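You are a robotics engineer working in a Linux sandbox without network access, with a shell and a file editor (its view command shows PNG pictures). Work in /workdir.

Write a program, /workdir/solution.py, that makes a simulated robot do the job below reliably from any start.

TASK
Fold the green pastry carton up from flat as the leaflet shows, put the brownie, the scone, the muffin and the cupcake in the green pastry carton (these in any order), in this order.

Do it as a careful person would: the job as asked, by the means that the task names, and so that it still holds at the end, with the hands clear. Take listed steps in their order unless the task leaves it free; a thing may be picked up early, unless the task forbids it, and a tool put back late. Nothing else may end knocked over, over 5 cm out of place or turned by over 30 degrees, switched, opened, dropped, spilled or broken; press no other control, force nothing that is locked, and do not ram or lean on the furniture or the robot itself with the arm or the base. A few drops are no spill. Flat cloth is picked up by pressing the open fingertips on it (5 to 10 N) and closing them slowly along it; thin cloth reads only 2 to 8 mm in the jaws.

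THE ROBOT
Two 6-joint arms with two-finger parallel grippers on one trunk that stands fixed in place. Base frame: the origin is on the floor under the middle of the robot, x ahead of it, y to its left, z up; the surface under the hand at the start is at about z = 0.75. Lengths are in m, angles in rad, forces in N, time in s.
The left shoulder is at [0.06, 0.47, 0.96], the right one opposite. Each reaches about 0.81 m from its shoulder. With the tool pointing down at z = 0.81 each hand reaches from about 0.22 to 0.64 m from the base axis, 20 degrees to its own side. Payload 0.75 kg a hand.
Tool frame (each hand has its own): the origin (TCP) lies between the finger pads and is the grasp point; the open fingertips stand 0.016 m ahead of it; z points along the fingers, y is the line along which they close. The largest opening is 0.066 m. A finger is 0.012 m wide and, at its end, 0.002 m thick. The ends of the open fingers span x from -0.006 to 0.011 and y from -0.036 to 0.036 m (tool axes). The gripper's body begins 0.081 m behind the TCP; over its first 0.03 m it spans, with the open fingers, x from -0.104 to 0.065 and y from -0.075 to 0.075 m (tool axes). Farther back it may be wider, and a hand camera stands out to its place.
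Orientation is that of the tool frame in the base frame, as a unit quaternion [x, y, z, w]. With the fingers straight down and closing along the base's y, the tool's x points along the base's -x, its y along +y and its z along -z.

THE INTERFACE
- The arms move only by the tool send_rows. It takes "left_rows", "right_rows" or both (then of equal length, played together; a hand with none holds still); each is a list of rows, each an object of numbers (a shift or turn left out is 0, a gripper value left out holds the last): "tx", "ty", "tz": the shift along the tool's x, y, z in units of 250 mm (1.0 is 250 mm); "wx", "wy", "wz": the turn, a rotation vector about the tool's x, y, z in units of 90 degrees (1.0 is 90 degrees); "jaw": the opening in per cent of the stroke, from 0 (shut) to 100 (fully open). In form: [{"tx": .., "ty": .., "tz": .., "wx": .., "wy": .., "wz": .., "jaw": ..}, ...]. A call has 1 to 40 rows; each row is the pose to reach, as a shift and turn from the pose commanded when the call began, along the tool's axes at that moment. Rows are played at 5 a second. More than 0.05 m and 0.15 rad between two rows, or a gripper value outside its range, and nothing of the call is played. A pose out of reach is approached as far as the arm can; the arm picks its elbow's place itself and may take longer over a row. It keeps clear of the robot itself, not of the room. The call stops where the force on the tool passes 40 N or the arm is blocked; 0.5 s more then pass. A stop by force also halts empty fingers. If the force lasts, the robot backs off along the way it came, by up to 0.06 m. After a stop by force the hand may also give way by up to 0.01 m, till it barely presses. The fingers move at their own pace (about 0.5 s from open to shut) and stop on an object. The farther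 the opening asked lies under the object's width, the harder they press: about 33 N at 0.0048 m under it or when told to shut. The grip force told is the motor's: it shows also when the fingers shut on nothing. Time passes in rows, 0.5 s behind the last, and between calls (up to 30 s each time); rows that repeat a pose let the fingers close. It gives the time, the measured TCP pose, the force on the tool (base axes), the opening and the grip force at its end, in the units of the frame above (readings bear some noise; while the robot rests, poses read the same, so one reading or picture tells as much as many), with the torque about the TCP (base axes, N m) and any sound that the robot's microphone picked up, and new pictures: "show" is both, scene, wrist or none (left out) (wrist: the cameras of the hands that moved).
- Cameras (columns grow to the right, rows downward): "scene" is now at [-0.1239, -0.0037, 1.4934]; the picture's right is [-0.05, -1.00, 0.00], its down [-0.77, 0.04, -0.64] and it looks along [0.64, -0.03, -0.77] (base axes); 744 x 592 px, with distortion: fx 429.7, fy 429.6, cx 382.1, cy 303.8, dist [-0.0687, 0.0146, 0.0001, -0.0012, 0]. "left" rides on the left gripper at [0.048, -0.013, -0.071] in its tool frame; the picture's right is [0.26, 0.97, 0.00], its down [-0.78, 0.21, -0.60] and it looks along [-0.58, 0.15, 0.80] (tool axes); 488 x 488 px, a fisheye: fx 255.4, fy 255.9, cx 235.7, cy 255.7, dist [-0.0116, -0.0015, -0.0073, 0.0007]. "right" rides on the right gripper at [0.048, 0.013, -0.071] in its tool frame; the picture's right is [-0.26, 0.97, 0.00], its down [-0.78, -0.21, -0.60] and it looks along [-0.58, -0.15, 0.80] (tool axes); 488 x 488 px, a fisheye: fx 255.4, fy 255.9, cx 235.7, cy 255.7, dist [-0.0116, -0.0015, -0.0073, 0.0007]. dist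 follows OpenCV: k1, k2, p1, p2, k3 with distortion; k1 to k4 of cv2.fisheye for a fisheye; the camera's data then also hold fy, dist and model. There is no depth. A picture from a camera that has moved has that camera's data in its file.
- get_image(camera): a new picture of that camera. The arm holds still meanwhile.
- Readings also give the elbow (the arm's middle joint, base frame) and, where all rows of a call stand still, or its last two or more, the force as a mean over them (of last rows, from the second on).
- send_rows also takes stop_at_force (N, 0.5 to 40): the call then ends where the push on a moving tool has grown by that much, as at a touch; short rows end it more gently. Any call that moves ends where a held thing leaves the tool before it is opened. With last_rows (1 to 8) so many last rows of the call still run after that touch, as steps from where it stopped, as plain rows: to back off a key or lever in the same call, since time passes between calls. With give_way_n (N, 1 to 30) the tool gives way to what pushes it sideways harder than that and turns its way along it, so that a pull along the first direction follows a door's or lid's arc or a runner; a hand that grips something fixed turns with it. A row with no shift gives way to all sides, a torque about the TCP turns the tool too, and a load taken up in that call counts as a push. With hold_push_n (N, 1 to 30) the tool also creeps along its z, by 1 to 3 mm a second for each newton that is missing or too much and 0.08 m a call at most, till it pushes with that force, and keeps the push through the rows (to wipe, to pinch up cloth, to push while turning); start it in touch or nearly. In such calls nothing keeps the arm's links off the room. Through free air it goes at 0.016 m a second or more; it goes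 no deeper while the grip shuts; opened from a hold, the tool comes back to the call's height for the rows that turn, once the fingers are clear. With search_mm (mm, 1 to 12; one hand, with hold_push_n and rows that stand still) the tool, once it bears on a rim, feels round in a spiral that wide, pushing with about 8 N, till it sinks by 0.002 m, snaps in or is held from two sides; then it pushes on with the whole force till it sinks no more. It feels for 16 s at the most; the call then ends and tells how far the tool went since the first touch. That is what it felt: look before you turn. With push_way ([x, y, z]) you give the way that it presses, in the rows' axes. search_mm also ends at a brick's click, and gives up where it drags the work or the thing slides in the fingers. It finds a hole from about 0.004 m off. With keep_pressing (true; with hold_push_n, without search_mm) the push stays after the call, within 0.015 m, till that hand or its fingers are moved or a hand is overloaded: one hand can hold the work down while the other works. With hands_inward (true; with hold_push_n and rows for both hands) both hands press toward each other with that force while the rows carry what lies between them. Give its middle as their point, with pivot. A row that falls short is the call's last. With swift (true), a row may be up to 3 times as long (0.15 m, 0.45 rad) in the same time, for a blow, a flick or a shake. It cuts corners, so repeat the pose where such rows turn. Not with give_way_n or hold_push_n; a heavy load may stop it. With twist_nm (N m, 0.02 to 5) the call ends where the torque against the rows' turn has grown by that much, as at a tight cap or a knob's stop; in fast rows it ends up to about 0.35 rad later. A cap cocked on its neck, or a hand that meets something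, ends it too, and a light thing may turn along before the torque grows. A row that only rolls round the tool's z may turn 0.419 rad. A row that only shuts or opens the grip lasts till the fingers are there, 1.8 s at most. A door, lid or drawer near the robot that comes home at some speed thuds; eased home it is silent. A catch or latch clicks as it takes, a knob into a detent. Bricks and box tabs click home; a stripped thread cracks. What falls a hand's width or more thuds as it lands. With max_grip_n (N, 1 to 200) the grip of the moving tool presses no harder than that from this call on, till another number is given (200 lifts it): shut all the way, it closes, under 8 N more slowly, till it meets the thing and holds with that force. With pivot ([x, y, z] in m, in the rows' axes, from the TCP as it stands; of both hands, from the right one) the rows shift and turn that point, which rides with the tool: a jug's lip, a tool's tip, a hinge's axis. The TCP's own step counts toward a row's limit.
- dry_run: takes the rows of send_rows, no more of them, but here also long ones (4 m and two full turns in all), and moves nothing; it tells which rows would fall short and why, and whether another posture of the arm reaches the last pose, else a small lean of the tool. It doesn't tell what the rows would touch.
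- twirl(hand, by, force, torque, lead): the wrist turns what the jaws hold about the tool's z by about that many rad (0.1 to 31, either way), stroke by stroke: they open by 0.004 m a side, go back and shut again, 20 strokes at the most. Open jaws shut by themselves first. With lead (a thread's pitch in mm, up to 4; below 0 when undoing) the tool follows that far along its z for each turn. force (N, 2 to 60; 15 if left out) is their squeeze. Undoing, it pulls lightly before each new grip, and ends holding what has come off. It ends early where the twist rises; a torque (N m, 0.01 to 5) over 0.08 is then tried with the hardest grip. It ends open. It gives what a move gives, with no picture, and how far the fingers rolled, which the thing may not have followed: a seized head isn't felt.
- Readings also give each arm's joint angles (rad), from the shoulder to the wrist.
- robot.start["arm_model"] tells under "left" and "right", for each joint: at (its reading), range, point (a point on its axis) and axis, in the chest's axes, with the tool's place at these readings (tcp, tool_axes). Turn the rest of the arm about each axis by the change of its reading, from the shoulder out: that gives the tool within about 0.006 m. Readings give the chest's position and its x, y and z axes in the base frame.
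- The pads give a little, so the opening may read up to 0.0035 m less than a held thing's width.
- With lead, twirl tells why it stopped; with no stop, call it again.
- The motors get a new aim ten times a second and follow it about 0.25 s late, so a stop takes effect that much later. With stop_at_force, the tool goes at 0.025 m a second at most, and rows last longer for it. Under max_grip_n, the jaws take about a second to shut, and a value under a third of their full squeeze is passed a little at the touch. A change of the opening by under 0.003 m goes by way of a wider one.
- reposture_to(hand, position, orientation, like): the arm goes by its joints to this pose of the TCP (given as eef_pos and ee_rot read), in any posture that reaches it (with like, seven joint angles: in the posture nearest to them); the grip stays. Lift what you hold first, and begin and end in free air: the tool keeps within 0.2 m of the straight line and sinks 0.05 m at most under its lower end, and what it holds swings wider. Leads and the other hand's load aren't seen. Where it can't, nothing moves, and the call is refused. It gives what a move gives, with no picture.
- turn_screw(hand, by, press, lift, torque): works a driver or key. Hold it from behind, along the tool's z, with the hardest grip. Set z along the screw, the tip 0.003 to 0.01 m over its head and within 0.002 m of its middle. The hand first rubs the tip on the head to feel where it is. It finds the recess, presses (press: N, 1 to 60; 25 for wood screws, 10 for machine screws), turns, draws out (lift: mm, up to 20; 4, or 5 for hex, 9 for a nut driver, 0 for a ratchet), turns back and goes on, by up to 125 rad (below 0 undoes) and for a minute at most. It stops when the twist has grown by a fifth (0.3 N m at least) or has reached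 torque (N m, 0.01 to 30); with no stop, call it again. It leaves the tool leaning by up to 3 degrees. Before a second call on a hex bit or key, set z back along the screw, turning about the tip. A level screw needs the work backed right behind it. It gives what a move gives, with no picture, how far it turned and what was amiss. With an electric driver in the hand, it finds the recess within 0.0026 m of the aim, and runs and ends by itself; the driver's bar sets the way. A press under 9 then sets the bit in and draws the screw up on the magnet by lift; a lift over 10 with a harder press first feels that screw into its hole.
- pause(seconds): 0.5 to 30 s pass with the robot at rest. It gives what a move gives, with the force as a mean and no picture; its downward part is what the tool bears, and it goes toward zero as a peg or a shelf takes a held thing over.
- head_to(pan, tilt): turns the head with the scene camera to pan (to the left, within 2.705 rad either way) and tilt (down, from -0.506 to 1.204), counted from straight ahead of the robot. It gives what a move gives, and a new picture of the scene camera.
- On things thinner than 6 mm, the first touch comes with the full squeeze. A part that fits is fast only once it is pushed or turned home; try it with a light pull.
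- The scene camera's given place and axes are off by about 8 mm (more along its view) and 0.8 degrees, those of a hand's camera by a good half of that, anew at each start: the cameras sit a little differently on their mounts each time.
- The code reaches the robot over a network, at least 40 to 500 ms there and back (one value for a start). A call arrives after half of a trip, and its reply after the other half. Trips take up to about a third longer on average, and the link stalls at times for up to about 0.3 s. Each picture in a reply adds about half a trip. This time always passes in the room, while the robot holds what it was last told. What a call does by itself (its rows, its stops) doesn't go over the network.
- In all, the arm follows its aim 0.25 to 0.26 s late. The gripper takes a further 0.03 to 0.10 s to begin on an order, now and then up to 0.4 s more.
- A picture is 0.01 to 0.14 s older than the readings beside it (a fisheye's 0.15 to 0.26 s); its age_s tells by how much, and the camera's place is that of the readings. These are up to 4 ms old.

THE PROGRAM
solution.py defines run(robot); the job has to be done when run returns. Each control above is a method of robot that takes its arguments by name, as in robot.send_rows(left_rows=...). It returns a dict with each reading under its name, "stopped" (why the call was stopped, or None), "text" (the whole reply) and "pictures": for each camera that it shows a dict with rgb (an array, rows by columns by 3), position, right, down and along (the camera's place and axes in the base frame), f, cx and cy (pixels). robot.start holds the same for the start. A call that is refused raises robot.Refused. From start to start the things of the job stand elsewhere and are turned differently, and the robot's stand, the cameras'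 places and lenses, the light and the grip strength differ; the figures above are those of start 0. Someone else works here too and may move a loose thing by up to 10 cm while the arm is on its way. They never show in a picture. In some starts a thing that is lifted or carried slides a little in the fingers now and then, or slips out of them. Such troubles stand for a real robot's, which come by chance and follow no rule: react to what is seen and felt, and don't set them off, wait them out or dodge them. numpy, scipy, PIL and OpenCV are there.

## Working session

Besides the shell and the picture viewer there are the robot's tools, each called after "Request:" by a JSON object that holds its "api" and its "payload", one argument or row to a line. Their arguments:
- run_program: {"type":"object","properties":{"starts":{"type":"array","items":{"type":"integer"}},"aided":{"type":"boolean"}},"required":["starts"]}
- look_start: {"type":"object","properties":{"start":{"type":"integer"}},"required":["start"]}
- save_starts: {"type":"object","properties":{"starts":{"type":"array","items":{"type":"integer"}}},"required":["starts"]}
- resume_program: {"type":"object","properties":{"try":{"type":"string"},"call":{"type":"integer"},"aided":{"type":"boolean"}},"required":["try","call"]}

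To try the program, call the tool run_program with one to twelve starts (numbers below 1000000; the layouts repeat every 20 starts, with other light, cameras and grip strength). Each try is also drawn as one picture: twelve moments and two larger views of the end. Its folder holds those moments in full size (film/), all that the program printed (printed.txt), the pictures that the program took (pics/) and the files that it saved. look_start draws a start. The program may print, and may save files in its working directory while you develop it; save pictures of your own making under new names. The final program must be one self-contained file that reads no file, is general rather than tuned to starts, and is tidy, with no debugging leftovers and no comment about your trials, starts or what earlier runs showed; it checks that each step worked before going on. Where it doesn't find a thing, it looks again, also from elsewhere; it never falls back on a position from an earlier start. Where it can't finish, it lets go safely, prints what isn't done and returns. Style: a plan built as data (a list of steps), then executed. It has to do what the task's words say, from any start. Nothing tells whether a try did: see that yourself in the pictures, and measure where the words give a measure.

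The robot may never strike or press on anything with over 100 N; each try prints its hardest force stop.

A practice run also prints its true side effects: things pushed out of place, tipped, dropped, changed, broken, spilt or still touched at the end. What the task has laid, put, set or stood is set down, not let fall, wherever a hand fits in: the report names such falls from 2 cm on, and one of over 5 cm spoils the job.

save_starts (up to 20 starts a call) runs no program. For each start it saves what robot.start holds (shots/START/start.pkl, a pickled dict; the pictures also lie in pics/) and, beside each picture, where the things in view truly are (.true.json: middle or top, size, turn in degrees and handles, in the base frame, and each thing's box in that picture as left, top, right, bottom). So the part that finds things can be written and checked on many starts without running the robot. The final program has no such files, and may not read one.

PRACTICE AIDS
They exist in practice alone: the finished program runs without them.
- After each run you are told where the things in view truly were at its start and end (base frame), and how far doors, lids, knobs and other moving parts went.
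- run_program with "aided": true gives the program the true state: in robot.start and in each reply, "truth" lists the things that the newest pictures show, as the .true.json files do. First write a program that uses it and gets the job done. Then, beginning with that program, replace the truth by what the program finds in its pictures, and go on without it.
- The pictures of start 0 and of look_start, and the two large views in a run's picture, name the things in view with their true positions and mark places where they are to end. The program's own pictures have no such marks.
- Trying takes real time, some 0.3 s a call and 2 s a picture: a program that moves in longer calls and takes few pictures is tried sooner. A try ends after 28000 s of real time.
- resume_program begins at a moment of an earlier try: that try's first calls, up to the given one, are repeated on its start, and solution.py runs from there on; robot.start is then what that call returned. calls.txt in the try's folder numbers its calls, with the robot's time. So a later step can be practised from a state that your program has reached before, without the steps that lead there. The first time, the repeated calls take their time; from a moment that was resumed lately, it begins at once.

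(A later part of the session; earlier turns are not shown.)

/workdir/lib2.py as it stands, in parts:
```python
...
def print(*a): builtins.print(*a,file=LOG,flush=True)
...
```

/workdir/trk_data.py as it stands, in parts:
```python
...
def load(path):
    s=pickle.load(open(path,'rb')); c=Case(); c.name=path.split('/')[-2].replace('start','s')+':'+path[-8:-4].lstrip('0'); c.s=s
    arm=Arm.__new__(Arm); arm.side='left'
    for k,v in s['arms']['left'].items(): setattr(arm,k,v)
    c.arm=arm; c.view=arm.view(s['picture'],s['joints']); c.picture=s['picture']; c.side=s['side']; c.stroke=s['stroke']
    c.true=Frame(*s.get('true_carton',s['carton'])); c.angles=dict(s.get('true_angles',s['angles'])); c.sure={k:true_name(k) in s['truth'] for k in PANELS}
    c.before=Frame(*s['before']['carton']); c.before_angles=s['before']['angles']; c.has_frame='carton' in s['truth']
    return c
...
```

```bash
cd /workdir; cat src/f_strokes.py
```

```text
# ---------------------------------------------------------- folding strokes
# One finger (A) stands on the card and holds it down while the other (B) moves the flap.

FULL_GRIP, SAFE = 200, 88


def tool_yaw(azimuth):
    """Turn of the tool, out of the two that close along an azimuth, that suits the left wrist."""
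    return wrap(azimuth - 90 + 50, 180) - 50


def straddle(anchor, azimuth, yaw, width, roll, gap=None, push=0.0, share=0.0, pitch=0.0):
    """Finger A at the anchor, B a width away along the azimuth and raised by the roll.

    The push bears on A, or by share on a point toward B. The pitch leans the hand about the line between them."""
    tilt = turn(np.cross(heading(azimuth), UP), roll) @ turn(heading(azimuth), pitch)
    span = tilt @ heading(azimuth) * width
    return Way(anchor + span / 2, tilt @ turn(UP, yaw) @ DOWN, width if gap is None else gap, push,
               anchor + span * share)


def small_steps(keys, sizes):
    """Rows along a polyline of keys, none longer than the given sizes in the first columns."""
    keys = np.array(keys, float)
    lengths = (np.abs(np.diff(keys[:, :len(sizes)], axis=0)) / sizes).max(1)
    along = np.concatenate([[0], np.cumsum(np.maximum(lengths, 1e-3))])
    stops = np.linspace(0, along[-1], max(1, int(along[-1])) + 1)[1:]
    return np.stack([np.interp(stops, along, column) for column in keys.T], 1)


def jaws_later(ways):
    """The jaws are quicker than the arm, so they are told each opening one row later."""
    return [way._replace(gap=before.gap) for way, before in zip(ways[1:] + ways[-1:], ways)]


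def touch_width(gap, length, angle, roll):
    """Opening at which B touches a flap that stands at an angle, with A a gap behind its hinge."""
    x, z = gap + length * cos(angle), length * sin(angle)
    width = x * cos(roll) + z * sin(roll) - 0.105 * max(z * cos(roll) - x * sin(roll), 0)
    if angle > 84 + roll:
        width = max(width, (gap * sin(angle) + CARD / 2) / sin(angle - roll))
    return width


class Stroke:
    """A run of moves of one hand in the carton's frame. Its envelope is the ways that need the most room."""

    def perform(self, arm, carton):
        """Returns why the stroke ended early, or None."""
        self.arm, self.carton = arm, carton
        try:
            self.run()
        except Halt as halt:
            self.let_go()
            return str(halt)
        return None

    def play(self, ways, **options):
        self.arm.follow(self.carton, ways, **options)

    def approach(self, way):
        """Comes down to a way from above."""
        high = way.place + UP * max(8, SAFE - way.place[2])
        self.arm.hurry(self.carton, way._replace(place=high), grip=FULL_GRIP)
        self.arm.move(self.carton, way.place, step=15, hold=1)

    def leave(self, ways):
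        """Plays the last ways and then rises straight up."""
        last = ways[-1]
        heights = np.linspace(last.place[2], SAFE, 2 + int(max(0, SAFE - last.place[2]) / 18))[1:]
        rise = [Way(vec(*last.place[:2], z), last.axes, last.gap) for z in heights if z > last.place[2]]
        self.play(ways + rise, grip=FULL_GRIP)

    def let_go(self):
        """After a stop: opens away from the lower finger, then rises."""
        (finger, across), width = self.arm.lower_finger(self.carton), self.arm.width
        axes = self.arm.pose(self.carton)[1]
        for steps in (((1, 5), (2, 12), (3, 20), (5, 28)), ((10, 28), (22, 28)), ((45, 28), (68, 28), (SAFE, 28))):
            gaps = [(lift, min(STROKE, width + wider)) for lift, wider in steps]
            try:
                self.play([Way(finger + across * gap / 2 + UP * lift, axes, gap) for lift, gap in gaps], grip=FULL_GRIP)
            except Halt:
                continue


@dataclass
class Lever(Stroke):
    """Raises a flap: pinches its edge against the anchor, rolls the hand, then closes to overfold it."""

    hinge: tuple
    azimuth: float
    gap: float
    length: float
    angle: float
    roll_to: float
    fold_to: float = None
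    end_roll: float = None
    push: float = 16
    grip: float = 6
    spare: float = 4
    hover: float = 48
    chunk: float = 14
    pitch: float = 0

    def way(self, roll, width, gap=None, push=0.0, share=0.0, lift=0.0):
        pitch = self.pitch * max(roll, 0) / self.roll_to
        anchor = vec(*self.hinge, 0.5 + 2 * sin(max(roll, 0)) + 4 * sin(abs(pitch)) + lift)
        anchor -= heading(self.azimuth) * self.gap
        return straddle(anchor, self.azimuth, tool_yaw(self.azimuth), width, roll, gap, push, share, pitch)

    def width_at(self, angle, roll):
        return touch_width(self.gap, self.length, angle, roll)

    def opening(self):
        return min(STROKE - 0.5, self.gap + max(0, self.length * cos(self.angle)) + self.spare + 5 * (self.angle > 80))

    def envelope(self):
        width = 35 if self.fold_to else self.width_at(self.roll_to + 8, self.roll_to)
        return [self.way(0, self.opening()), self.way(0, self.opening(), lift=SAFE),
                self.way(0.75 * self.roll_to, width + 8), self.way(self.roll_to, width)]

    def ease(self):
        self.push = max(11, self.push - 0.7 * max(0, np.linalg.norm(self.arm.force) - 26))

    def landing(self, roll, share=0.0):
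        """Hovers over the anchor, and returns the ways down and into the push."""
        width = self.opening()
        self.approach(self.way(roll, width, lift=self.hover))
        return ([self.way(roll, width, lift=z) for z in np.linspace(self.hover, 0.5, 2 + int(self.hover / 9))[1:]]
                + [self.way(roll, width, None, self.push * k, share) for k in (0.3, 0.7, 1, 1)])

    def run(self):
        roll, angle, jaw, slides = np.interp(self.angle, (9, 18), (-0.3, 2)), self.angle, self.opening(), True
        if angle < 3:
            roll, angle, jaw, slides = self.ratchet(7, 1, self.catch_edge())
        elif angle < 40:
            width = self.width_at(angle, roll)
            self.play(self.landing(roll) + [self.way(roll, width + 0.5, width - 7, self.push)] * 4, grip=self.grip)
            self.arm.touches(self.carton, 1.3)
            depth = self.length * sin(angle - roll) - self.gap * sin(roll)
            roll, angle, jaw, slides = self.ratchet(roll, depth, width - 7)
        else:
            self.play(self.landing(roll))
            self.arm.touches(self.carton, 1.3)
        keys = [(roll, self.arm.width, 0.7 * self.push)]
        if self.fold_to and slides:
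            keys, angle = self.overfold(roll, self.arm.width, jaw, angle), self.fold_to
        self.release(keys, angle)

    def catch_edge(self):
        """Pinches the edge of a flap that lies flat and lifts it a little, till it holds. Returns the opening asked."""
        width, wide = self.width_at(0, 0) - 1.5, self.opening()
        jaw, ways = width - 5.5, self.landing(-1.5, 0.5)
        for roll, grip in ((-1.5, 0), (-0.8, 2), (-2.2, 0), (-1.2, 3)):
            ways = ways or ([self.way(r, wide, None, 9) for r in (5, 3, 1)]
                            + [self.way(roll, wide, None, self.push * k, 0.5) for k in (0.8, 1)])
            ways += [self.way(roll, width + 2, jaw, self.push, 0.5)] * 4
            ways += [self.way(roll, width + 1, jaw, self.push, share) for share in (0.33, 0.17)]
            ways += [self.way(roll + (7 - roll) * (k / 3) ** 1.5, width, jaw, self.push) for k in range(4)]
            self.play(ways, grip=self.grip + grip)
            self.arm.touches(self.carton, 1.3)
            if self.arm.width > jaw + 1.2 and self.arm.squeeze > 1.5:
                return jaw
            ways = []
        raise Halt("the edge slips from the finger")

    def ratchet(self, roll, depth, jaw):
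        """Rolls the hand with the flap's edge pinched at a depth on B.

        Returns roll, flap angle, opening asked, and whether the edge now slides along B."""
        def angle_at(r):
            return r + math.asin(np.clip((depth + self.gap * sin(r)) / self.length, -1, 1)) / DEG

        slides = False
        while roll < self.roll_to and not slides:
            self.ease()
            rolls = np.linspace(roll, min(self.roll_to, roll + self.chunk), 4)
            widths = np.array([self.width_at(angle_at(r), r) for r in rolls])
            widths += self.arm.width - widths[0]
            if widths[-1] - 5 < jaw:
                jaw = min(jaw - 3.5, widths[-1] - 6)
            self.play([self.way(r, w, jaw, self.push + r / 10) for r, w in zip(rolls[1:], widths[1:])], grip=self.grip)
            roll, ahead = rolls[-1], widths[-1] - self.arm.width
            slides = bool(self.fold_to) and angle_at(roll) - roll > (26 if ahead > 3 else 42)
            if depth < 6 and self.arm.width < jaw + 1:
                break
        angle = angle_at(roll)
        if slides:
            angle = max(angle, min(a for a in range(20, 120) if self.width_at(a, roll) < self.arm.width or a == 119))
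        return roll, angle, jaw, slides

    def overfold(self, roll, width, jaw, angle):
        """Closes B onto the flap's back. Returns the keys of the way back."""
        keys, first_roll = [(roll, width, 0, 0)], roll
        long_arm = self.gap > self.length
        for a in np.linspace(angle, self.fold_to, 25)[1:]:
            roll = min(first_roll + (a - angle) * 0.9, self.roll_to, max(first_roll, a - 42))
            if self.end_roll:
                roll = min(roll, np.interp(a, (90, 130), (self.roll_to, self.end_roll)))
            if long_arm:
                roll = min(roll, atan2(30 * sin(a) + CARD, self.gap + 30 * cos(a)))
            width = min(width, self.width_at(a, roll))
            keys.append((roll, width, np.interp(a, (145, 160), (0, 5)) * long_arm, 0.6 * max(0, -cos(a))))
        rows = small_steps(keys, (5, 3.4))
        before = self.way(*keys[0][:2], jaw)
        for part in np.array_split(rows, max(1 + (len(rows) > 2), len(rows) // 4)):
            self.ease()
            ways = [self.way(r, w, min(jaw, w - 1), self.push - less, share) for r, w, less, share in part]
            self.play(jaws_later([before] + ways), grip=FULL_GRIP)
            before = ways[-1]
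        width = self.arm.width
        return [(roll, width, 7)] + [
            (r, w, 6) for r, w, _, _ in keys[::-1] if w > width + 2 and r >= min(roll, 20)]

    def release(self, keys, angle):
        need = self.gap + self.length * max(0, cos(0.48 * (angle - 12))) + 5
        roll = max(4, min(keys[-1][0], 15, math.acos(min(1, need / STROKE)) / DEG))
        width = min(STROKE, max(need / cos(roll), keys[-1][1] + 4))
        middle = [key for key in keys[1:] if key[1] < width - 8] or [(keys[0][0], min(width, keys[0][1] + 10), 8)]
        rows = [keys[0], *small_steps(keys[:1] + middle + [(roll, width, 7)], (6, 4.5))]
        ways = jaws_later([self.way(r, w, None, push) for r, w, push in rows])
        self.leave(ways + [self.way(roll, width, None, 3), self.way(roll, width, lift=3)])


@dataclass
class Knuckle(Lever):
    """Stands the inner wall up, then pinches its root and lifts it, so that the narrow top is creased too."""

    # B's rise and its way inward
    PATH = ((0.8, 0.7), (1.6, 1), (2.4, 1.5), (3.2, 2.2), (4, 3.2), (4.6, 4.5), (5, 6))

    def envelope(self):
        return [self.way(0, self.opening()), self.way(0, self.opening(), lift=SAFE), self.way(18, 36)]

    def reach(self):
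        """How far out B stands."""
        place, axes = self.arm.pose(self.carton)
        return place @ heading(self.azimuth) + abs(axes[:, 1] @ heading(self.azimuth)) * self.arm.width / 2

    def run(self):
        self.play(self.landing(2))
        self.arm.touches(self.carton, 1.3)
        wide, near = self.opening(), self.gap + 3.5
        ways = [self.way(np.interp(width, (near, wide - 8), (0, 2)), width, None, self.push)
                for width in np.linspace(wide, near, int((wide - near) / 3.4) + 1)]
        self.play(jaws_later(ways) + ways[-1:])
        for jaw in self.gap - vec(3, 7, 11):
            self.play([self.way(0, jaw + 2, jaw, self.push)] * 4, grip=5)
            if self.arm.width > jaw + 0.8:
                break
        root, start = self.arm.width, self.reach()
        keys = [(atan2(up, root - inward), math.hypot(up, root - inward)) for up, inward in self.PATH]
        roll, jaw = keys[-1][0], root - 9
        self.play([self.way(r, width - 2, jaw, self.push + 3) for r, width in keys], grip=12)
        for _ in range(2):
            if start - self.reach() < 5.5:
                roll, jaw = roll + 2, jaw - 3.4
                self.play([self.way(roll, self.arm.width - 4, jaw, self.push + 3)] * 2, grip=13)
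        self.release([(roll, self.arm.width, 7)], 150)


class EarSweep(Stroke):
    """Swings B round the anchor, from outside an ear to well past its folded place."""

    # (inward from the long wall, outward from the ear's hinge)
    ANCHOR = (12, -37)
    PATH = ((-37, 3), (-24, 14), (-11, 21), (2, 22), (14, 18), (22, 8), (25, -4), (22, -14), (18, -20), (15, -23))
    ROLL, PUSH = 10, 16

    def __init__(self, su, sv):
        self.anchor, *path = [vec(su * (WALL_HINGE - n), sv * (EAR_HINGE + out), 0.5)
                              for n, out in (self.ANCHOR, *self.PATH)]
        spans = np.array(path) - self.anchor
        azimuths = np.unwrap(np.arctan2(spans[:, 1], spans[:, 0])) / DEG
        self.keys = list(zip(azimuths, np.linalg.norm(spans, axis=1) / cos(self.ROLL)))
        middle = (azimuths[0] + azimuths[-1]) / 2
        self.twist = tool_yaw(middle) - middle

    def way(self, azimuth, width, push=0.0, lift=0.0):
        return straddle(self.anchor + UP * lift, azimuth, azimuth + self.twist, width, self.ROLL, None, push)

    def envelope(self):
        return [self.way(*key) for key in self.keys] + [self.way(*self.keys[0], lift=SAFE)]

    def run(self):
        first = self.keys[0]
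        self.approach(self.way(*first, lift=50))
        sweep = [self.way(*key, self.PUSH) for key in small_steps(self.keys, (6, 3.4))]
        self.play([self.way(*first, lift=z) for z in (39, 27, 15, 5, 0.5)]
                  + [self.way(*first, self.PUSH * k) for k in (0.5, 1, 1)] + sweep[:len(sweep) // 2])
        self.play(sweep[len(sweep) // 2:] + sweep[-1:], grip=8)
        back = [self.way(*key, 9) for key in small_steps(self.keys[:3:-1], (8, 5))]
        self.leave(back + [self.way(*self.keys[4], 3), self.way(*self.keys[4], lift=2.5)])


@dataclass
class Drag(Stroke):
    """Slides the flat blank with both fingertips pressed on its floor."""

    target: Frame

    def way(self, place, push=0.0):
        return straddle(place - 30 * EY, 90, 0, 60, 0, None, push, 0.5)

    def envelope(self):
        return [self.way(UP)]

    def run(self):
        shift = self.carton.from_base(self.target.origin) * 1.25
        shift *= min(1, 80 / (np.linalg.norm(shift) + 1))
        start = vec(np.clip(275 - self.carton.x, -shift[0] / 8, 38), 0, 1)
        end = start + shift
        self.approach(self.way(start + 8 * UP))
        slide = [self.way(start + shift * k, 12) for k in np.linspace(0, 1, 2 + int(np.linalg.norm(shift) / 7))]
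        self.leave([self.way(start + 3 * UP), self.way(start, 6)] + slide
                   + [slide[-1], self.way(end, 6), self.way(end + 3 * UP)])


@dataclass
class Carry(Stroke):
    """Clamps a long wall, which also stands it upright, and slides the carton to a target frame."""

    target: Frame
    su: int
    angle: float

    def envelope(self):
        lean = max(0, WALL * cos(self.angle))
        return [Way(vec(self.su * (WALL_HINGE + lean / 2), 0, z), turn(UP, -90) @ DOWN, 24 + lean) for z in (24, SAFE)]

    def run(self):
        aside, axes, wide = self.envelope()[0][:3]
        clamp = vec(self.su * WALL_HINGE, 0, 24)
        self.approach(Way(aside + 28 * UP, axes, wide))
        ways = [Way(aside + UP * z, axes, wide) for z in (18, 8, 0)]
        ways += [Way(aside + (clamp - aside) * k, axes, wide * (1 - k)) for k in (0.3, 0.6, 1, 1, 1)]
        shift, yaw = self.carton.from_base(self.target.origin), wrap(self.target.yaw - self.carton.yaw)
        for k in np.linspace(0, 1, 2 + int(max(np.linalg.norm(shift) / 12, abs(yaw) / 4))):
            ways.append(Way(turn(UP, yaw * k) @ clamp + shift * k + 0.5 * UP, turn(UP, yaw * k) @ axes, 0))
        self.play(ways + ways[-1:], grip=FULL_GRIP)
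        self.leave([ways[-1]._replace(gap=gap) for gap in (12, 26, 26)])


@dataclass
class RollOver(Stroke):
    """Rolls a creased end wall over the ears and pushes its tabs home.

    Points are (outward from the wall's hinge, up). The slope is the inner wall's, downward from the level."""

    sv: int
    outer: float
    crease: float

    RADIUS, LATE_RADIUS, SPAN = 33, 26, 58

    def way(self, a, b_out, push=0.0, spare=0.0, roll=0.0):
        width = b_out - a[0]
        return straddle(vec(0, self.sv * (OUTER_HINGE + a[0]), a[1]), 90 * self.sv, tool_yaw(90 * self.sv),
                        width, roll, max(0, width + spare), push, 0.3)

    def on_inner_wall(self, outer, slope, radius):
        top = outer + (180 + slope - outer) * 0.53
        out = OUTER * cos(outer) + TOP * cos(top) - radius * cos(slope) - CARD / 2 * sin(slope)
        up = OUTER * sin(outer) + TOP * sin(top) - radius * sin(slope) + CARD / 2 * (1 + cos(slope))
        return vec(out, up)

    def envelope(self):
        first, low = self.on_inner_wall(self.outer, self.outer + self.crease - 180, self.RADIUS), vec(-36, 10)
        return [self.way(first, first[0] + self.SPAN), self.way(low, low[0] + self.SPAN)]

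    def play_parts(self, ways, **options):
        """Plays the ways in short calls, so that the soft arm keeps up with the jaws."""
        for first in range(0, len(ways), 4):
            self.play(ways[first:first + 4], **options)

    def run(self):
        self.arm.heard = ""
        self.hook()
        self.clamp_home()

    def hook(self):
        """A bears on the inner wall, which levers the outer wall upright, and then B closes in behind it."""
        first = self.outer + self.crease - 180
        a = self.on_inner_wall(self.outer, first, self.RADIUS)
        self.approach(self.way(a + (0, 9), a[0] + self.SPAN))
        ways = [self.way(a + (0, 4), a[0] + self.SPAN)]
        for slope in np.linspace(first, 30, 4 + int((30 - first) / 5)):
            outer = max(np.interp(slope, (first, -5), (self.outer, self.outer + 7)),
                        np.interp(slope, (-15, -5, 1.3, 7.5, 20, 33), (40, 58, 66, 72, 80, 84)))
            a = self.on_inner_wall(outer, slope, np.interp(slope, (2, 25), (self.RADIUS, self.LATE_RADIUS)))
            ways.append(self.way(a, a[0] + self.SPAN, 1))
        for slope, b_out in ((37, 24), (44, 17), (50, 11), (56, 6), (62, 3), (67, 1.5), (72, 0.75), (72, 0.75)):
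            ways.append(self.way(self.on_inner_wall(min(89, 80 + slope / 7.5), slope, self.LATE_RADIUS), b_out, 2))
        self.play_parts(jaws_later(ways))

    def clamp_home(self):
        """Squeezes both walls together, strokes the inner one down and lets go."""
        shut, outside = -TOP - CARD / 2, CARD / 2
        self.play_parts([self.way(self.on_inner_wall(90, slope, self.LATE_RADIUS), outside, 2, -12)
                         for slope in (78, 84, 90, 90, 90, 90)], grip=7)
        for grip, keys in ((9, [(16, 4), (16, 8), (16, 8), (15, 12), (15, 12), (14, 15), (13, 15), (12, 17), (11, 17)]),
                           (FULL_GRIP, [(11, 12)] * 4)):
            if "click" not in self.arm.heard:
                self.play_parts([self.way((shut, up), outside, push, -6) for up, push in keys], grip=grip)
        for roll in (3, 6, 9):
            if "click" not in self.arm.heard:
                self.play([self.way((shut, 9), outside, 15, -9, roll)] * 2)
        self.leave([self.way((shut, 11), outside, 0, -6)]
                   + [self.way((shut - 0.7 * k, 11 + 0.3 * k), outside + 0.3 * k) for k in (4, 12, 24, 36, 50, 50)])


@dataclass
class Press(Stroke):
    """Presses on the top of a rolled end, whose tabs already stand in their slots, till they click."""

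    sv: int

    def way(self, up, push=0.0):
        return straddle(vec(-25, self.sv * (OUTER_HINGE - TOP), up), 0, tool_yaw(0), 50, 0, None, push, 0.5)

    def envelope(self):
        return [self.way(up) for up in (42, SAFE)]

    def run(self):
        self.arm.heard = ""
        self.approach(self.way(52))
        self.play([self.way(48), self.way(45, 3), self.way(44, 8), self.way(43.5, 13), self.way(43.5, 13)])
        for push in (18, 23):
            if "click" not in self.arm.heard:
                self.play([self.way(43.5, push)] * 3)
        self.leave([self.way(44, 4), self.way(48)])
```

```bash
cd /workdir; cat src/d_wtrack.py; cat trk_test.py lib.py
```

```text
# ------------------------------------------------- following the carton's shape

FLOOR = np.array([(su * WALL_HINGE, sv * OUTER_HINGE, CARD) for su, sv in ((1, 1), (-1, 1), (-1, -1), (1, -1))])
HOLES = np.array([[(*corner, CARD) for corner in slot] for slot in SLOTS])
RIMS = {name: outline_points(panel.outline, panel.sides, 4) for name, panel in PANELS.items()}
LEVEL_SHADE, CUT_SHADE = 70, 255
GLOW = 0.35  # pixels by which blur spreads the green beyond the card


class Sketch:
    """A picture laid on the table about a frame. Drawings of the carton in that frame are scored against it."""

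    def __init__(self, view, cues, frame, cell=1.25, half=(140, 220)):
        self.cell, self.half, self.camera = cell, vec(*half), frame.from_base(view.place)
        values, pixels = table_map(view, cues.all, frame, half, cell, 0)
        seen = cv2.erode(cues.seen(view, pixels).astype(np.float32), np.ones((3, 3)))
        self.green = np.clip(values[..., 0] / 0.1 - 1.8, -1, 1) * seen
        self.tan = (np.clip(cv2.dilate(values[..., 1], np.ones((2, 2))) / 0.25, 0, 1) - 0.4) * seen
        slope = cv2.magnitude(*np.gradient(np.ascontiguousarray(values[..., 2])))
        self.step = (np.clip(slope / 0.09, 0, 1) - 0.4) * seen

    def place(self, points):
        """Column and row of points."""
        rise = self.camera[2] / np.maximum(self.camera[2] - points[..., 2:], 20)
        return ((self.camera[:2] + (points[..., :2] - self.camera[:2]) * rise + self.half) / self.cell)[..., ::-1]

    def faces(self, points, directions):
        """The cosine between directions and the way from points to the camera."""
        sight = self.camera - points
        return (sight * directions).sum(-1) / np.linalg.norm(sight, axis=-1)

    @staticmethod
    def shade(origin, axes):
        high = (origin + 20 * axes[..., 1])[..., 2] > 30
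        return (LEVEL_SHADE + 110 * (1 - np.abs(axes[..., 2, 2])) + 50 * high).astype(int)

    def drawings(self, angles, size=None):
        """For each set of hinge angles: each panel in the shade of its slope, with the cut edges that show."""
        def fixed(points):
            return np.round(self.place(points) * 16).astype(np.int32)

        poses, parts = panel_poses(angles), {}
        for name, panel in PANELS.items():
            origin, axes = poses[name]
            corners = origin[:, None] + np.array(panel.outline) @ axes[..., :2].transpose(0, 2, 1)
            outward = np.cross(np.roll(corners, -1, 1) - corners, axes[:, None, :, 2])
            cuts = (self.faces(corners, outward) > 0.45 * np.linalg.norm(outward, axis=-1)) & (np.array(list(panel.sides)) == "c")
            parts[name] = fixed(corners), self.shade(origin, axes).tolist(), cuts, self.faces(origin, axes[..., 2]) > 0
        ground = np.zeros(self.green.shape, np.uint8)
        cv2.fillConvexPoly(ground, fixed(FLOOR), LEVEL_SHADE, shift=4)
        cv2.fillPoly(ground, list(fixed(HOLES + np.sign(np.mean(HOLES, 1, keepdims=True) - HOLES) * 0.5)), 0, shift=4)
        for k in range(len(poses[None][0])):
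            def depth(name):
                kind = name[0]
                if kind in ("wall", "outer"):
                    return (kind == "wall") if parts[name][3][k] else 3 + 3 * (kind == "outer")
                return {"ear": 2, "top": 5, "inner": 7 if kind == "inner" and parts["outer", name[1]][3][k] else 4}[kind]

            drawing = ground.copy()
            for name in sorted(PANELS, key=depth):
                corners, shade, cuts, _ = parts[name]
                cv2.fillConvexPoly(drawing, corners[k], shade[k], shift=4)
                for side in np.flatnonzero(cuts[k]):
                    cv2.polylines(drawing, [corners[k, [side, (side + 1) % len(cuts[k])]]], False, CUT_SHADE, shift=4)
            yield drawing

    def scores(self, sets, shifts):
        """How well each set of hinge angles fits, with the carton moved by each of the shifts (in cells)."""
        evidence = np.stack([self.green, 5 * self.tan, 1.5 * self.step]).astype(np.float32)
        evidence = np.stack([np.roll(evidence, -np.asarray(shift), (1, 2)).ravel() for shift in shifts], 1)
        scores = []
        for part in np.array_split(sets, len(sets) // 24 + 1):
            masks = [(drawing > 0, drawing == CUT_SHADE,
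                      cv2.morphologyEx(drawing, cv2.MORPH_GRADIENT, np.ones((2, 2), np.uint8)) > 40)
                     for drawing in self.drawings(part)]
            scores.append(np.array(masks).reshape(len(part), -1).astype(np.float32) @ evidence)
        return np.concatenate(scores)


def locate(view, cues, frame, shapes, reach, turns):
    """The frame near a given one in which the carton, in any of some shapes, best covers what is green."""
    cell, half = 2.5, vec(160, 240)
    likely = np.mean([drawing > 0 for drawing in Sketch(view, cues, frame, cell, half).drawings(shapes)], 0)
    near = cv2.dilate((likely > 0).astype(np.uint8), np.ones((11, 11), np.uint8))
    template = ((2 * likely - 1) ** 3 * near).astype(np.float32)
    best = (-np.inf, frame)
    for yaw in turns:
        around = frame.moved(yaw=yaw)
        fit = cv2.matchTemplate(Sketch(view, cues, around, cell, half + reach).green, template, cv2.TM_CCORR)
        _, score, _, (column, row) = cv2.minMaxLoc(fit)
        best = max(best, (score, around.moved(row * cell - reach, column * cell - reach)), key=lambda pair: pair[0])
    return best[1]


def variants(angles, changes):
    """Sets of hinge angles with every combination of the values that changes gives for some hinges."""
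    grid = np.meshgrid(*changes.values(), indexing="ij")
    sets = np.tile(angles, (grid[0].size, 1))
    for name, values in zip(changes, grid):
        if name[0] == "crease":
            share = np.interp(values.ravel(), (50, 75), (0, 0.52))
            sets[:, HINGE["top", name[1]]], sets[:, HINGE["inner", name[1]]] = values.ravel() * [share, 1 - share]
        else:
            sets[:, HINGE[name]] = values.ravel()
    return sets


def search_hinges(view, cues, frame, angles, known, searches, shifts=((0, 0),)):
    """Tries the hinges of each search through their values, with a slight liking for the known angles."""
    sketch, shift = Sketch(view, cues, frame, 1.6), 0
    for changes in searches:
        sets = np.concatenate([[angles], variants(angles, changes)])
        scores = sketch.scores(sets, shifts) - np.abs(sets - known).sum(1, keepdims=True)
        best, shift = np.unravel_index(np.argmax(scores), scores.shape)
        angles = sets[best]
    return frame.moved(*np.multiply(shifts[shift], sketch.cell)), angles


def rim_points(angles):
    """Points along the rims of all panels and slots, with the outward direction and the card's normal at each."""
    poses, parts = panel_poses(angles), []
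    for name, (points, outward, _) in RIMS.items():
        origin, axes = poses[name][0][0], poses[name][1][0]
        parts.append((origin + points @ axes.T, outward @ axes.T, axes[:, 2] + 0 * points))
    for slot in SLOTS:
        points, outward, _ = outline_points(slot, "pppp", 3)
        parts.append((points + UP * CARD, outward, UP + 0 * points))
    return [np.concatenate(column) for column in zip(*parts)]


def fit_edges(view, cues, frame, angles, reaches):
    """Frame and hinge angles that put the carton's edges on those of the picture, and the share that then fit."""
    def unpack(x):
        return view.shifted(vec(0, 0, *x[3:6], 0)), frame.moved(*x[:3]), x[6:]

    state = start = np.concatenate([np.zeros(6), angles])
    spread = vec(20, 20, 8, 0.8, 0.2 * DEG, 0.2 * DEG, *[5] * len(angles))
    fitted = 0.0
    for reach in reaches:
        camera, carton, hinges = unpack(state)
        points, outward, normal = rim_points(hinges)
        sketch, poses = Sketch(camera, cues, carton), panel_poses(hinges)
        drawing = next(sketch.drawings(hinges))
        own, cut = np.full(len(points), LEVEL_SHADE), np.zeros(len(points), bool)
        on_panels = sum(len(kinds) for _, _, kinds in RIMS.values())
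        own[:on_panels] = np.concatenate([sketch.shade(*poses[name]).repeat(len(RIMS[name][2])) for name in PANELS])
        cut[:on_panels] = np.concatenate([kinds == "c" for _, _, kinds in RIMS.values()])
        spot = sketch.place(points)
        away = sketch.place(points + outward) - spot
        along = sketch.place(points + np.cross(normal, outward)) - spot
        along /= np.linalg.norm(along, axis=1, keepdims=True) + 1e-9
        away -= along * (away * along).sum(1, keepdims=True)
        away /= np.linalg.norm(away, axis=1, keepdims=True) + 1e-9
        inside, before, on, after, outside = (
            drawing[tuple(np.clip(np.round(spot + away * k)[:, ::-1], 0, vec(*drawing.shape) - 1).astype(int).T)].astype(int)
            for k in (-2.2, -0.7, 0, 0.7, np.where(np.arange(len(spot)) < on_panels, 2.2, 1.4)[:, None]))
        cut &= (np.max([before, on, after], 0) == CUT_SHADE) & (sketch.faces(points, outward) > 0.45)
        plain = (inside == own) & (np.max([before, on, after, outside], 0) < CUT_SHADE)
        rim, fold = plain & (outside == 0), plain & (outside > 0) & (np.abs(outside - own) > 40)
        face = np.sign(((sketch.place(points + normal) - spot) * away).sum(1)) * rim * CARD / 2
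        face[on_panels:] = 0

        def pixels_at(x):
            camera, carton, hinges = unpack(x)
            points, _, normal = rim_points(hinges)
            return camera.project(carton.to_base(points + normal * face[:, None]))

        across = image_normals(camera, carton.to_base(points), outward @ carton.axes.T,
                               np.cross(normal, outward) @ carton.axes.T)[1]
        pixels, offsets = pixels_at(state), np.arange(-reach - 1, reach + 1.1, 0.5)
        green, tan, light = np.moveaxis(sample(cues.all, pixels[:, None] + across[:, None] * offsets[:, None]), -1, 0)
        strength = np.select([cut[:, None], rim[:, None]], [tan[:, 2:-2] / 0.1, (green[:, :-4] - green[:, 4:]) / 0.08],
                             np.abs(light[:, :-4] - light[:, 4:]) / 0.12)
        found, peak = peak_offsets(strength, offsets[2:-2])
        edges = pixels + across * (found - GLOW * rim)[:, None]
        seen = (cut | rim | fold) & cues.seen(camera, edges) & cues.seen(camera, pixels)
        good = seen & (peak > 1)
        if good.sum() < 40:
            return frame, angles, 0.0
        trust = np.where(fold, 0.4, 1)[good]
        state, error, _ = settle(lambda x: ((pixels_at(x) - edges) * across).sum(1)[good] * trust,
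                                 state, start, spread, max(0.45, reach / 5))
        fitted = (np.abs(error[~fold[good]]) < 1.2).sum() / max((seen & ~fold).sum(), 100)
    return (*unpack(state)[1:], fitted)


def follow_carton(view, cues, frame, known, side, far=False):
    """The carton's frame and hinge angles after a stroke at one side of it, and how well they fit."""
    su, sv = side
    loose = np.full(len(known), 4.0)
    if sv:
        main = {("outer", sv): np.arange(0, 93, 5), ("crease", sv): np.arange(0, 186, 7.5)}
        loose[[HINGE["outer", sv], HINGE["inner", sv]]] = 30
        others = [{("wall", wall): np.arange(40, 104, 2.5)} for wall in (BACK, FRONT)]
        others += [{("outer", sv): np.arange(0, 93, 2)}, {("crease", sv): np.arange(0, 186, 3)}]
    else:
        main = {("wall", su): np.arange(0, 104, 2)}
        loose[HINGE["wall", su]] = 40
        others = [main]
    others += [{name: np.arange(-45, 135 if sv else 45, 3)} for name in PANELS
               if name[0] == "ear" and (name[1] == su or name[2] == sv)]
    shapes = known + loose * np.random.default_rng(0).uniform(-0.25, 1, (24, len(known)))
    reach, turn_by, slide = (140, 45, 28) if far else (50, 15, 12)
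    frame = locate(view, cues, frame, shapes, reach, range(-turn_by, turn_by + 1, 3))
    frame = locate(view, cues, frame, shapes, 15, np.arange(-3, 3.1, 1.5))
    angles = known
    if sv:
        walls = {("wall", wall): np.arange(62, 99, 4) for wall in (BACK, FRONT)}
        frame, angles = search_hinges(view, cues, frame, known, known, [walls], [(k, 0) for k in range(-8, 9)])
    shifts = [(k * su + j * sv, k * sv + j * su) for k in range(-slide, slide + 1) for j in (-2, 0, 2)]
    frame, angles = search_hinges(view, cues, frame, angles, known, [main], shifts)
    angles = search_hinges(view, cues, frame, angles, known, others)[1]
    frame, angles, _ = fit_edges(view, cues, frame, angles, (6, 4, 3))
    angles = search_hinges(view, cues, frame, angles, known, others)[1]
    return fit_edges(view, cues, frame, angles, (4, 3, 2))
import sys
exec(open('/workdir/trk_data.py').read())
from multiprocessing import Pool
cv2.setNumThreads(1)
def one(path):
    c=load(path); t=time.time(); near=c.s['room'][3] if len(c.s['room'])>3 else {'s0':9,'s2':-12}.get(c.name[4:].split(':')[0],-6); cues=Cues(c.picture,'left').hide_front(c.view,186+near)
    known=np.array([c.before_angles[k] for k in PANELS])
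    f,a,fit=follow_carton(c.view,cues,c.before,known,c.side)
    if fit<0.5: f,a,fit=max((f,a,fit),follow_carton(c.view,cues,c.before,known,c.side,True),key=lambda r:r[2])
    return path,(f.x,f.y,f.yaw),a,fit,time.time()-t
if __name__=='__main__':
    paths=sorted(p for pat in sys.argv[1].split(',') for p in glob.glob('/workdir/runs/%s/look_*.pkl'%pat))[int(sys.argv[3]) if len(sys.argv)>3 else 0::int(sys.argv[2]) if len(sys.argv)>2 else 1]
    with Pool(2) as p: R=p.map(one,paths,1)
    pickle.dump(R,open('/tmp/trk.pkl','wb'))
    exec(open('/workdir/trk_rep.py').read())
import pickle,glob,json,time,sys
for f in ('a_core','b_arm','c_carton','d_vision','d_wtrack','e_room','f_strokes','g_job'): exec(open(f'/workdir/src/{f}.py').read())
np.set_printoptions(suppress=True,linewidth=220)
class Rb:
    def __init__(s,r): s.start=r
def things(r): return {x['name'].replace('green pastry ', ''): x for x in (r.get('truth') or [])}
```

```bash
cd /workdir; ls shots | tr '\n' ' '; ls shots/1 shots/1/pics; python3 - <<'P'
import json,glob
from PIL import Image
t=json.load(open(glob.glob('shots/1/pics/*scene.true.json')[0]))
for x in (t if isinstance(t,list) else t['things']):
    if 'carton ' not in x['name']: print(json.dumps(x)[:420])
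W=Image.new('RGB',(1600,1000))
for i,s in enumerate((0,1,3,13,14,10,5,17)):
    try:
        t=json.load(open(glob.glob('shots/%d/pics/*scene.true.json'%s)[0])); t=t if isinstance(t,list) else t['things']
        b=[x for x in t if 'platter' in x['name']][0]['box']
    except Exception as e: print(s,e); continue
    im=Image.open(glob.glob('shots/%d/pics/*scene.png'%s)[0]); cx,cy=(b[0]+b[2])//2,(b[1]+b[3])//2
    W.paste(im.crop((cx-80,cy-80,cx+80,cy+80)).resize((400,400),Image.LANCZOS),(i%4*400,i//4*400))
W.crop((0,0,1600,800)).save('v/a.png')
P
```

```text
0 1 10 11 12 13 14 15 16 17 18 19 2 3 4 5 6 7 8 9 shots/1:
pics
start.pkl

shots/1/pics:
000_left.json
000_left.png
000_left.true.json
000_right.json
000_right.png
000_right.true.json
000_scene.json
000_scene.png
000_scene.true.json
{"name": "green pastry carton", "centre": [0.405, 0.247, 0.751], "size": [0.201, 0.122, 0.002], "yaw": -64.0, "tilt": 0, "foot_top_z": [0.75, 0.752], "box": [268, 243, 351, 299]}
{"name": "brownie", "centre": [0.484, -0.183, 0.767], "size": [0.044, 0.044, 0.026], "yaw": -82.0, "tilt": 0, "foot_top_z": [0.754, 0.78], "box": [459, 243, 478, 261]}
{"name": "scone", "centre": [0.395, -0.195, 0.77], "size": [0.045, 0.045, 0.032], "yaw": -72.0, "tilt": 0, "foot_top_z": [0.754, 0.786], "box": [467, 270, 484, 287]}
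{"name": "muffin", "centre": [0.383, -0.106, 0.776], "size": [0.045, 0.045, 0.045], "yaw": -67.0, "tilt": 0, "foot_top_z": [0.754, 0.799], "box": [434, 269, 451, 288]}
{"name": "cupcake", "centre": [0.472, -0.094, 0.78], "size": [0.043, 0.042, 0.051], "yaw": -77.0, "tilt": 0, "foot_top_z": [0.754, 0.805], "box": [429, 243, 445, 261]}
{"name": "steel platter", "centre": [0.434, -0.145, 0.755], "size": [0.19, 0.19, 0.01], "yaw": -82.0, "tilt": 0, "foot_top_z": [0.75, 0.76], "box": [416, 239, 497, 300]}
```

View /workdir/v/a.png

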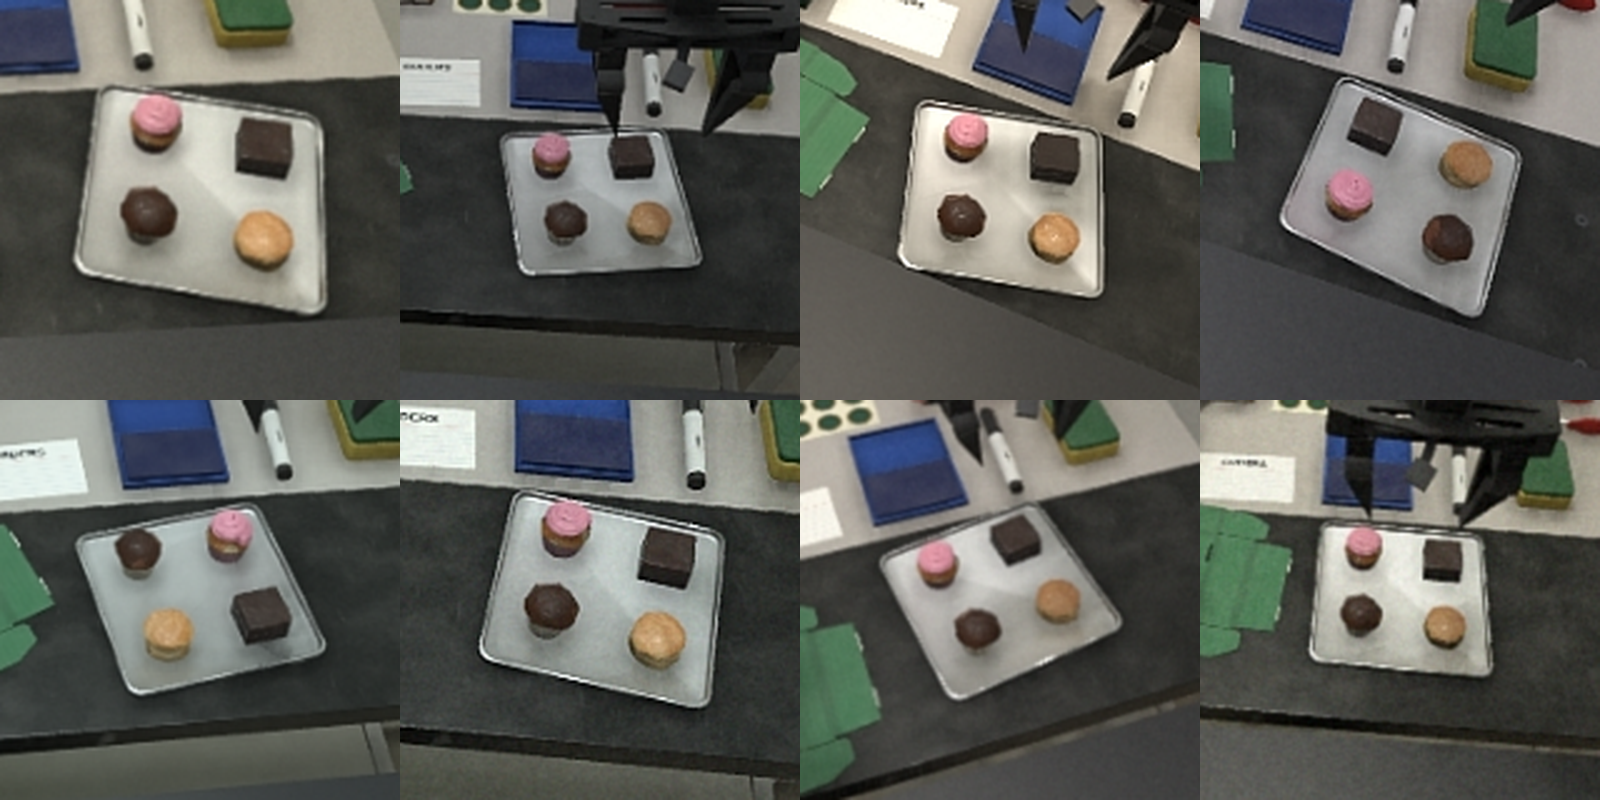

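```bash
cd /workdir; python3 - <<'P'
import json,glob
from PIL import Image
W=Image.new('RGB',(1500,900)); i=0
for s in range(20):
  for cam in ('right','left'):
    t=json.load(open('shots/%d/pics/000_%s.true.json'%(s,cam))); t=t if isinstance(t,list) else t['things']
    n=[x for x in t if x['name'] in('brownie','scone','muffin','cupcake')]
    if len(n)<3 or i>=15: continue
    b=[min(x['box'][0] for x in n),min(x['box'][1] for x in n),max(x['box'][2] for x in n),max(x['box'][3] for x in n)]
    im=Image.open('shots/%d/pics/000_%s.png'%(s,cam)); cx,cy=(b[0]+b[2])//2,(b[1]+b[3])//2
    W.paste(im.crop((cx-100,cy-100,cx+100,cy+100)).resize((300,300),Image.LANCZOS),(i%5*300,i//5*300)); i+=1; print(s,cam,end='; ')
W.save('v/a.png')
P
```

```text
0 right; 0 left; 1 right; Traceback (most recent call last):
  File "<stdin>", line 9, in <module>
  File "<stdin>", line 9, in <genexpr>
KeyError: 'box'
```

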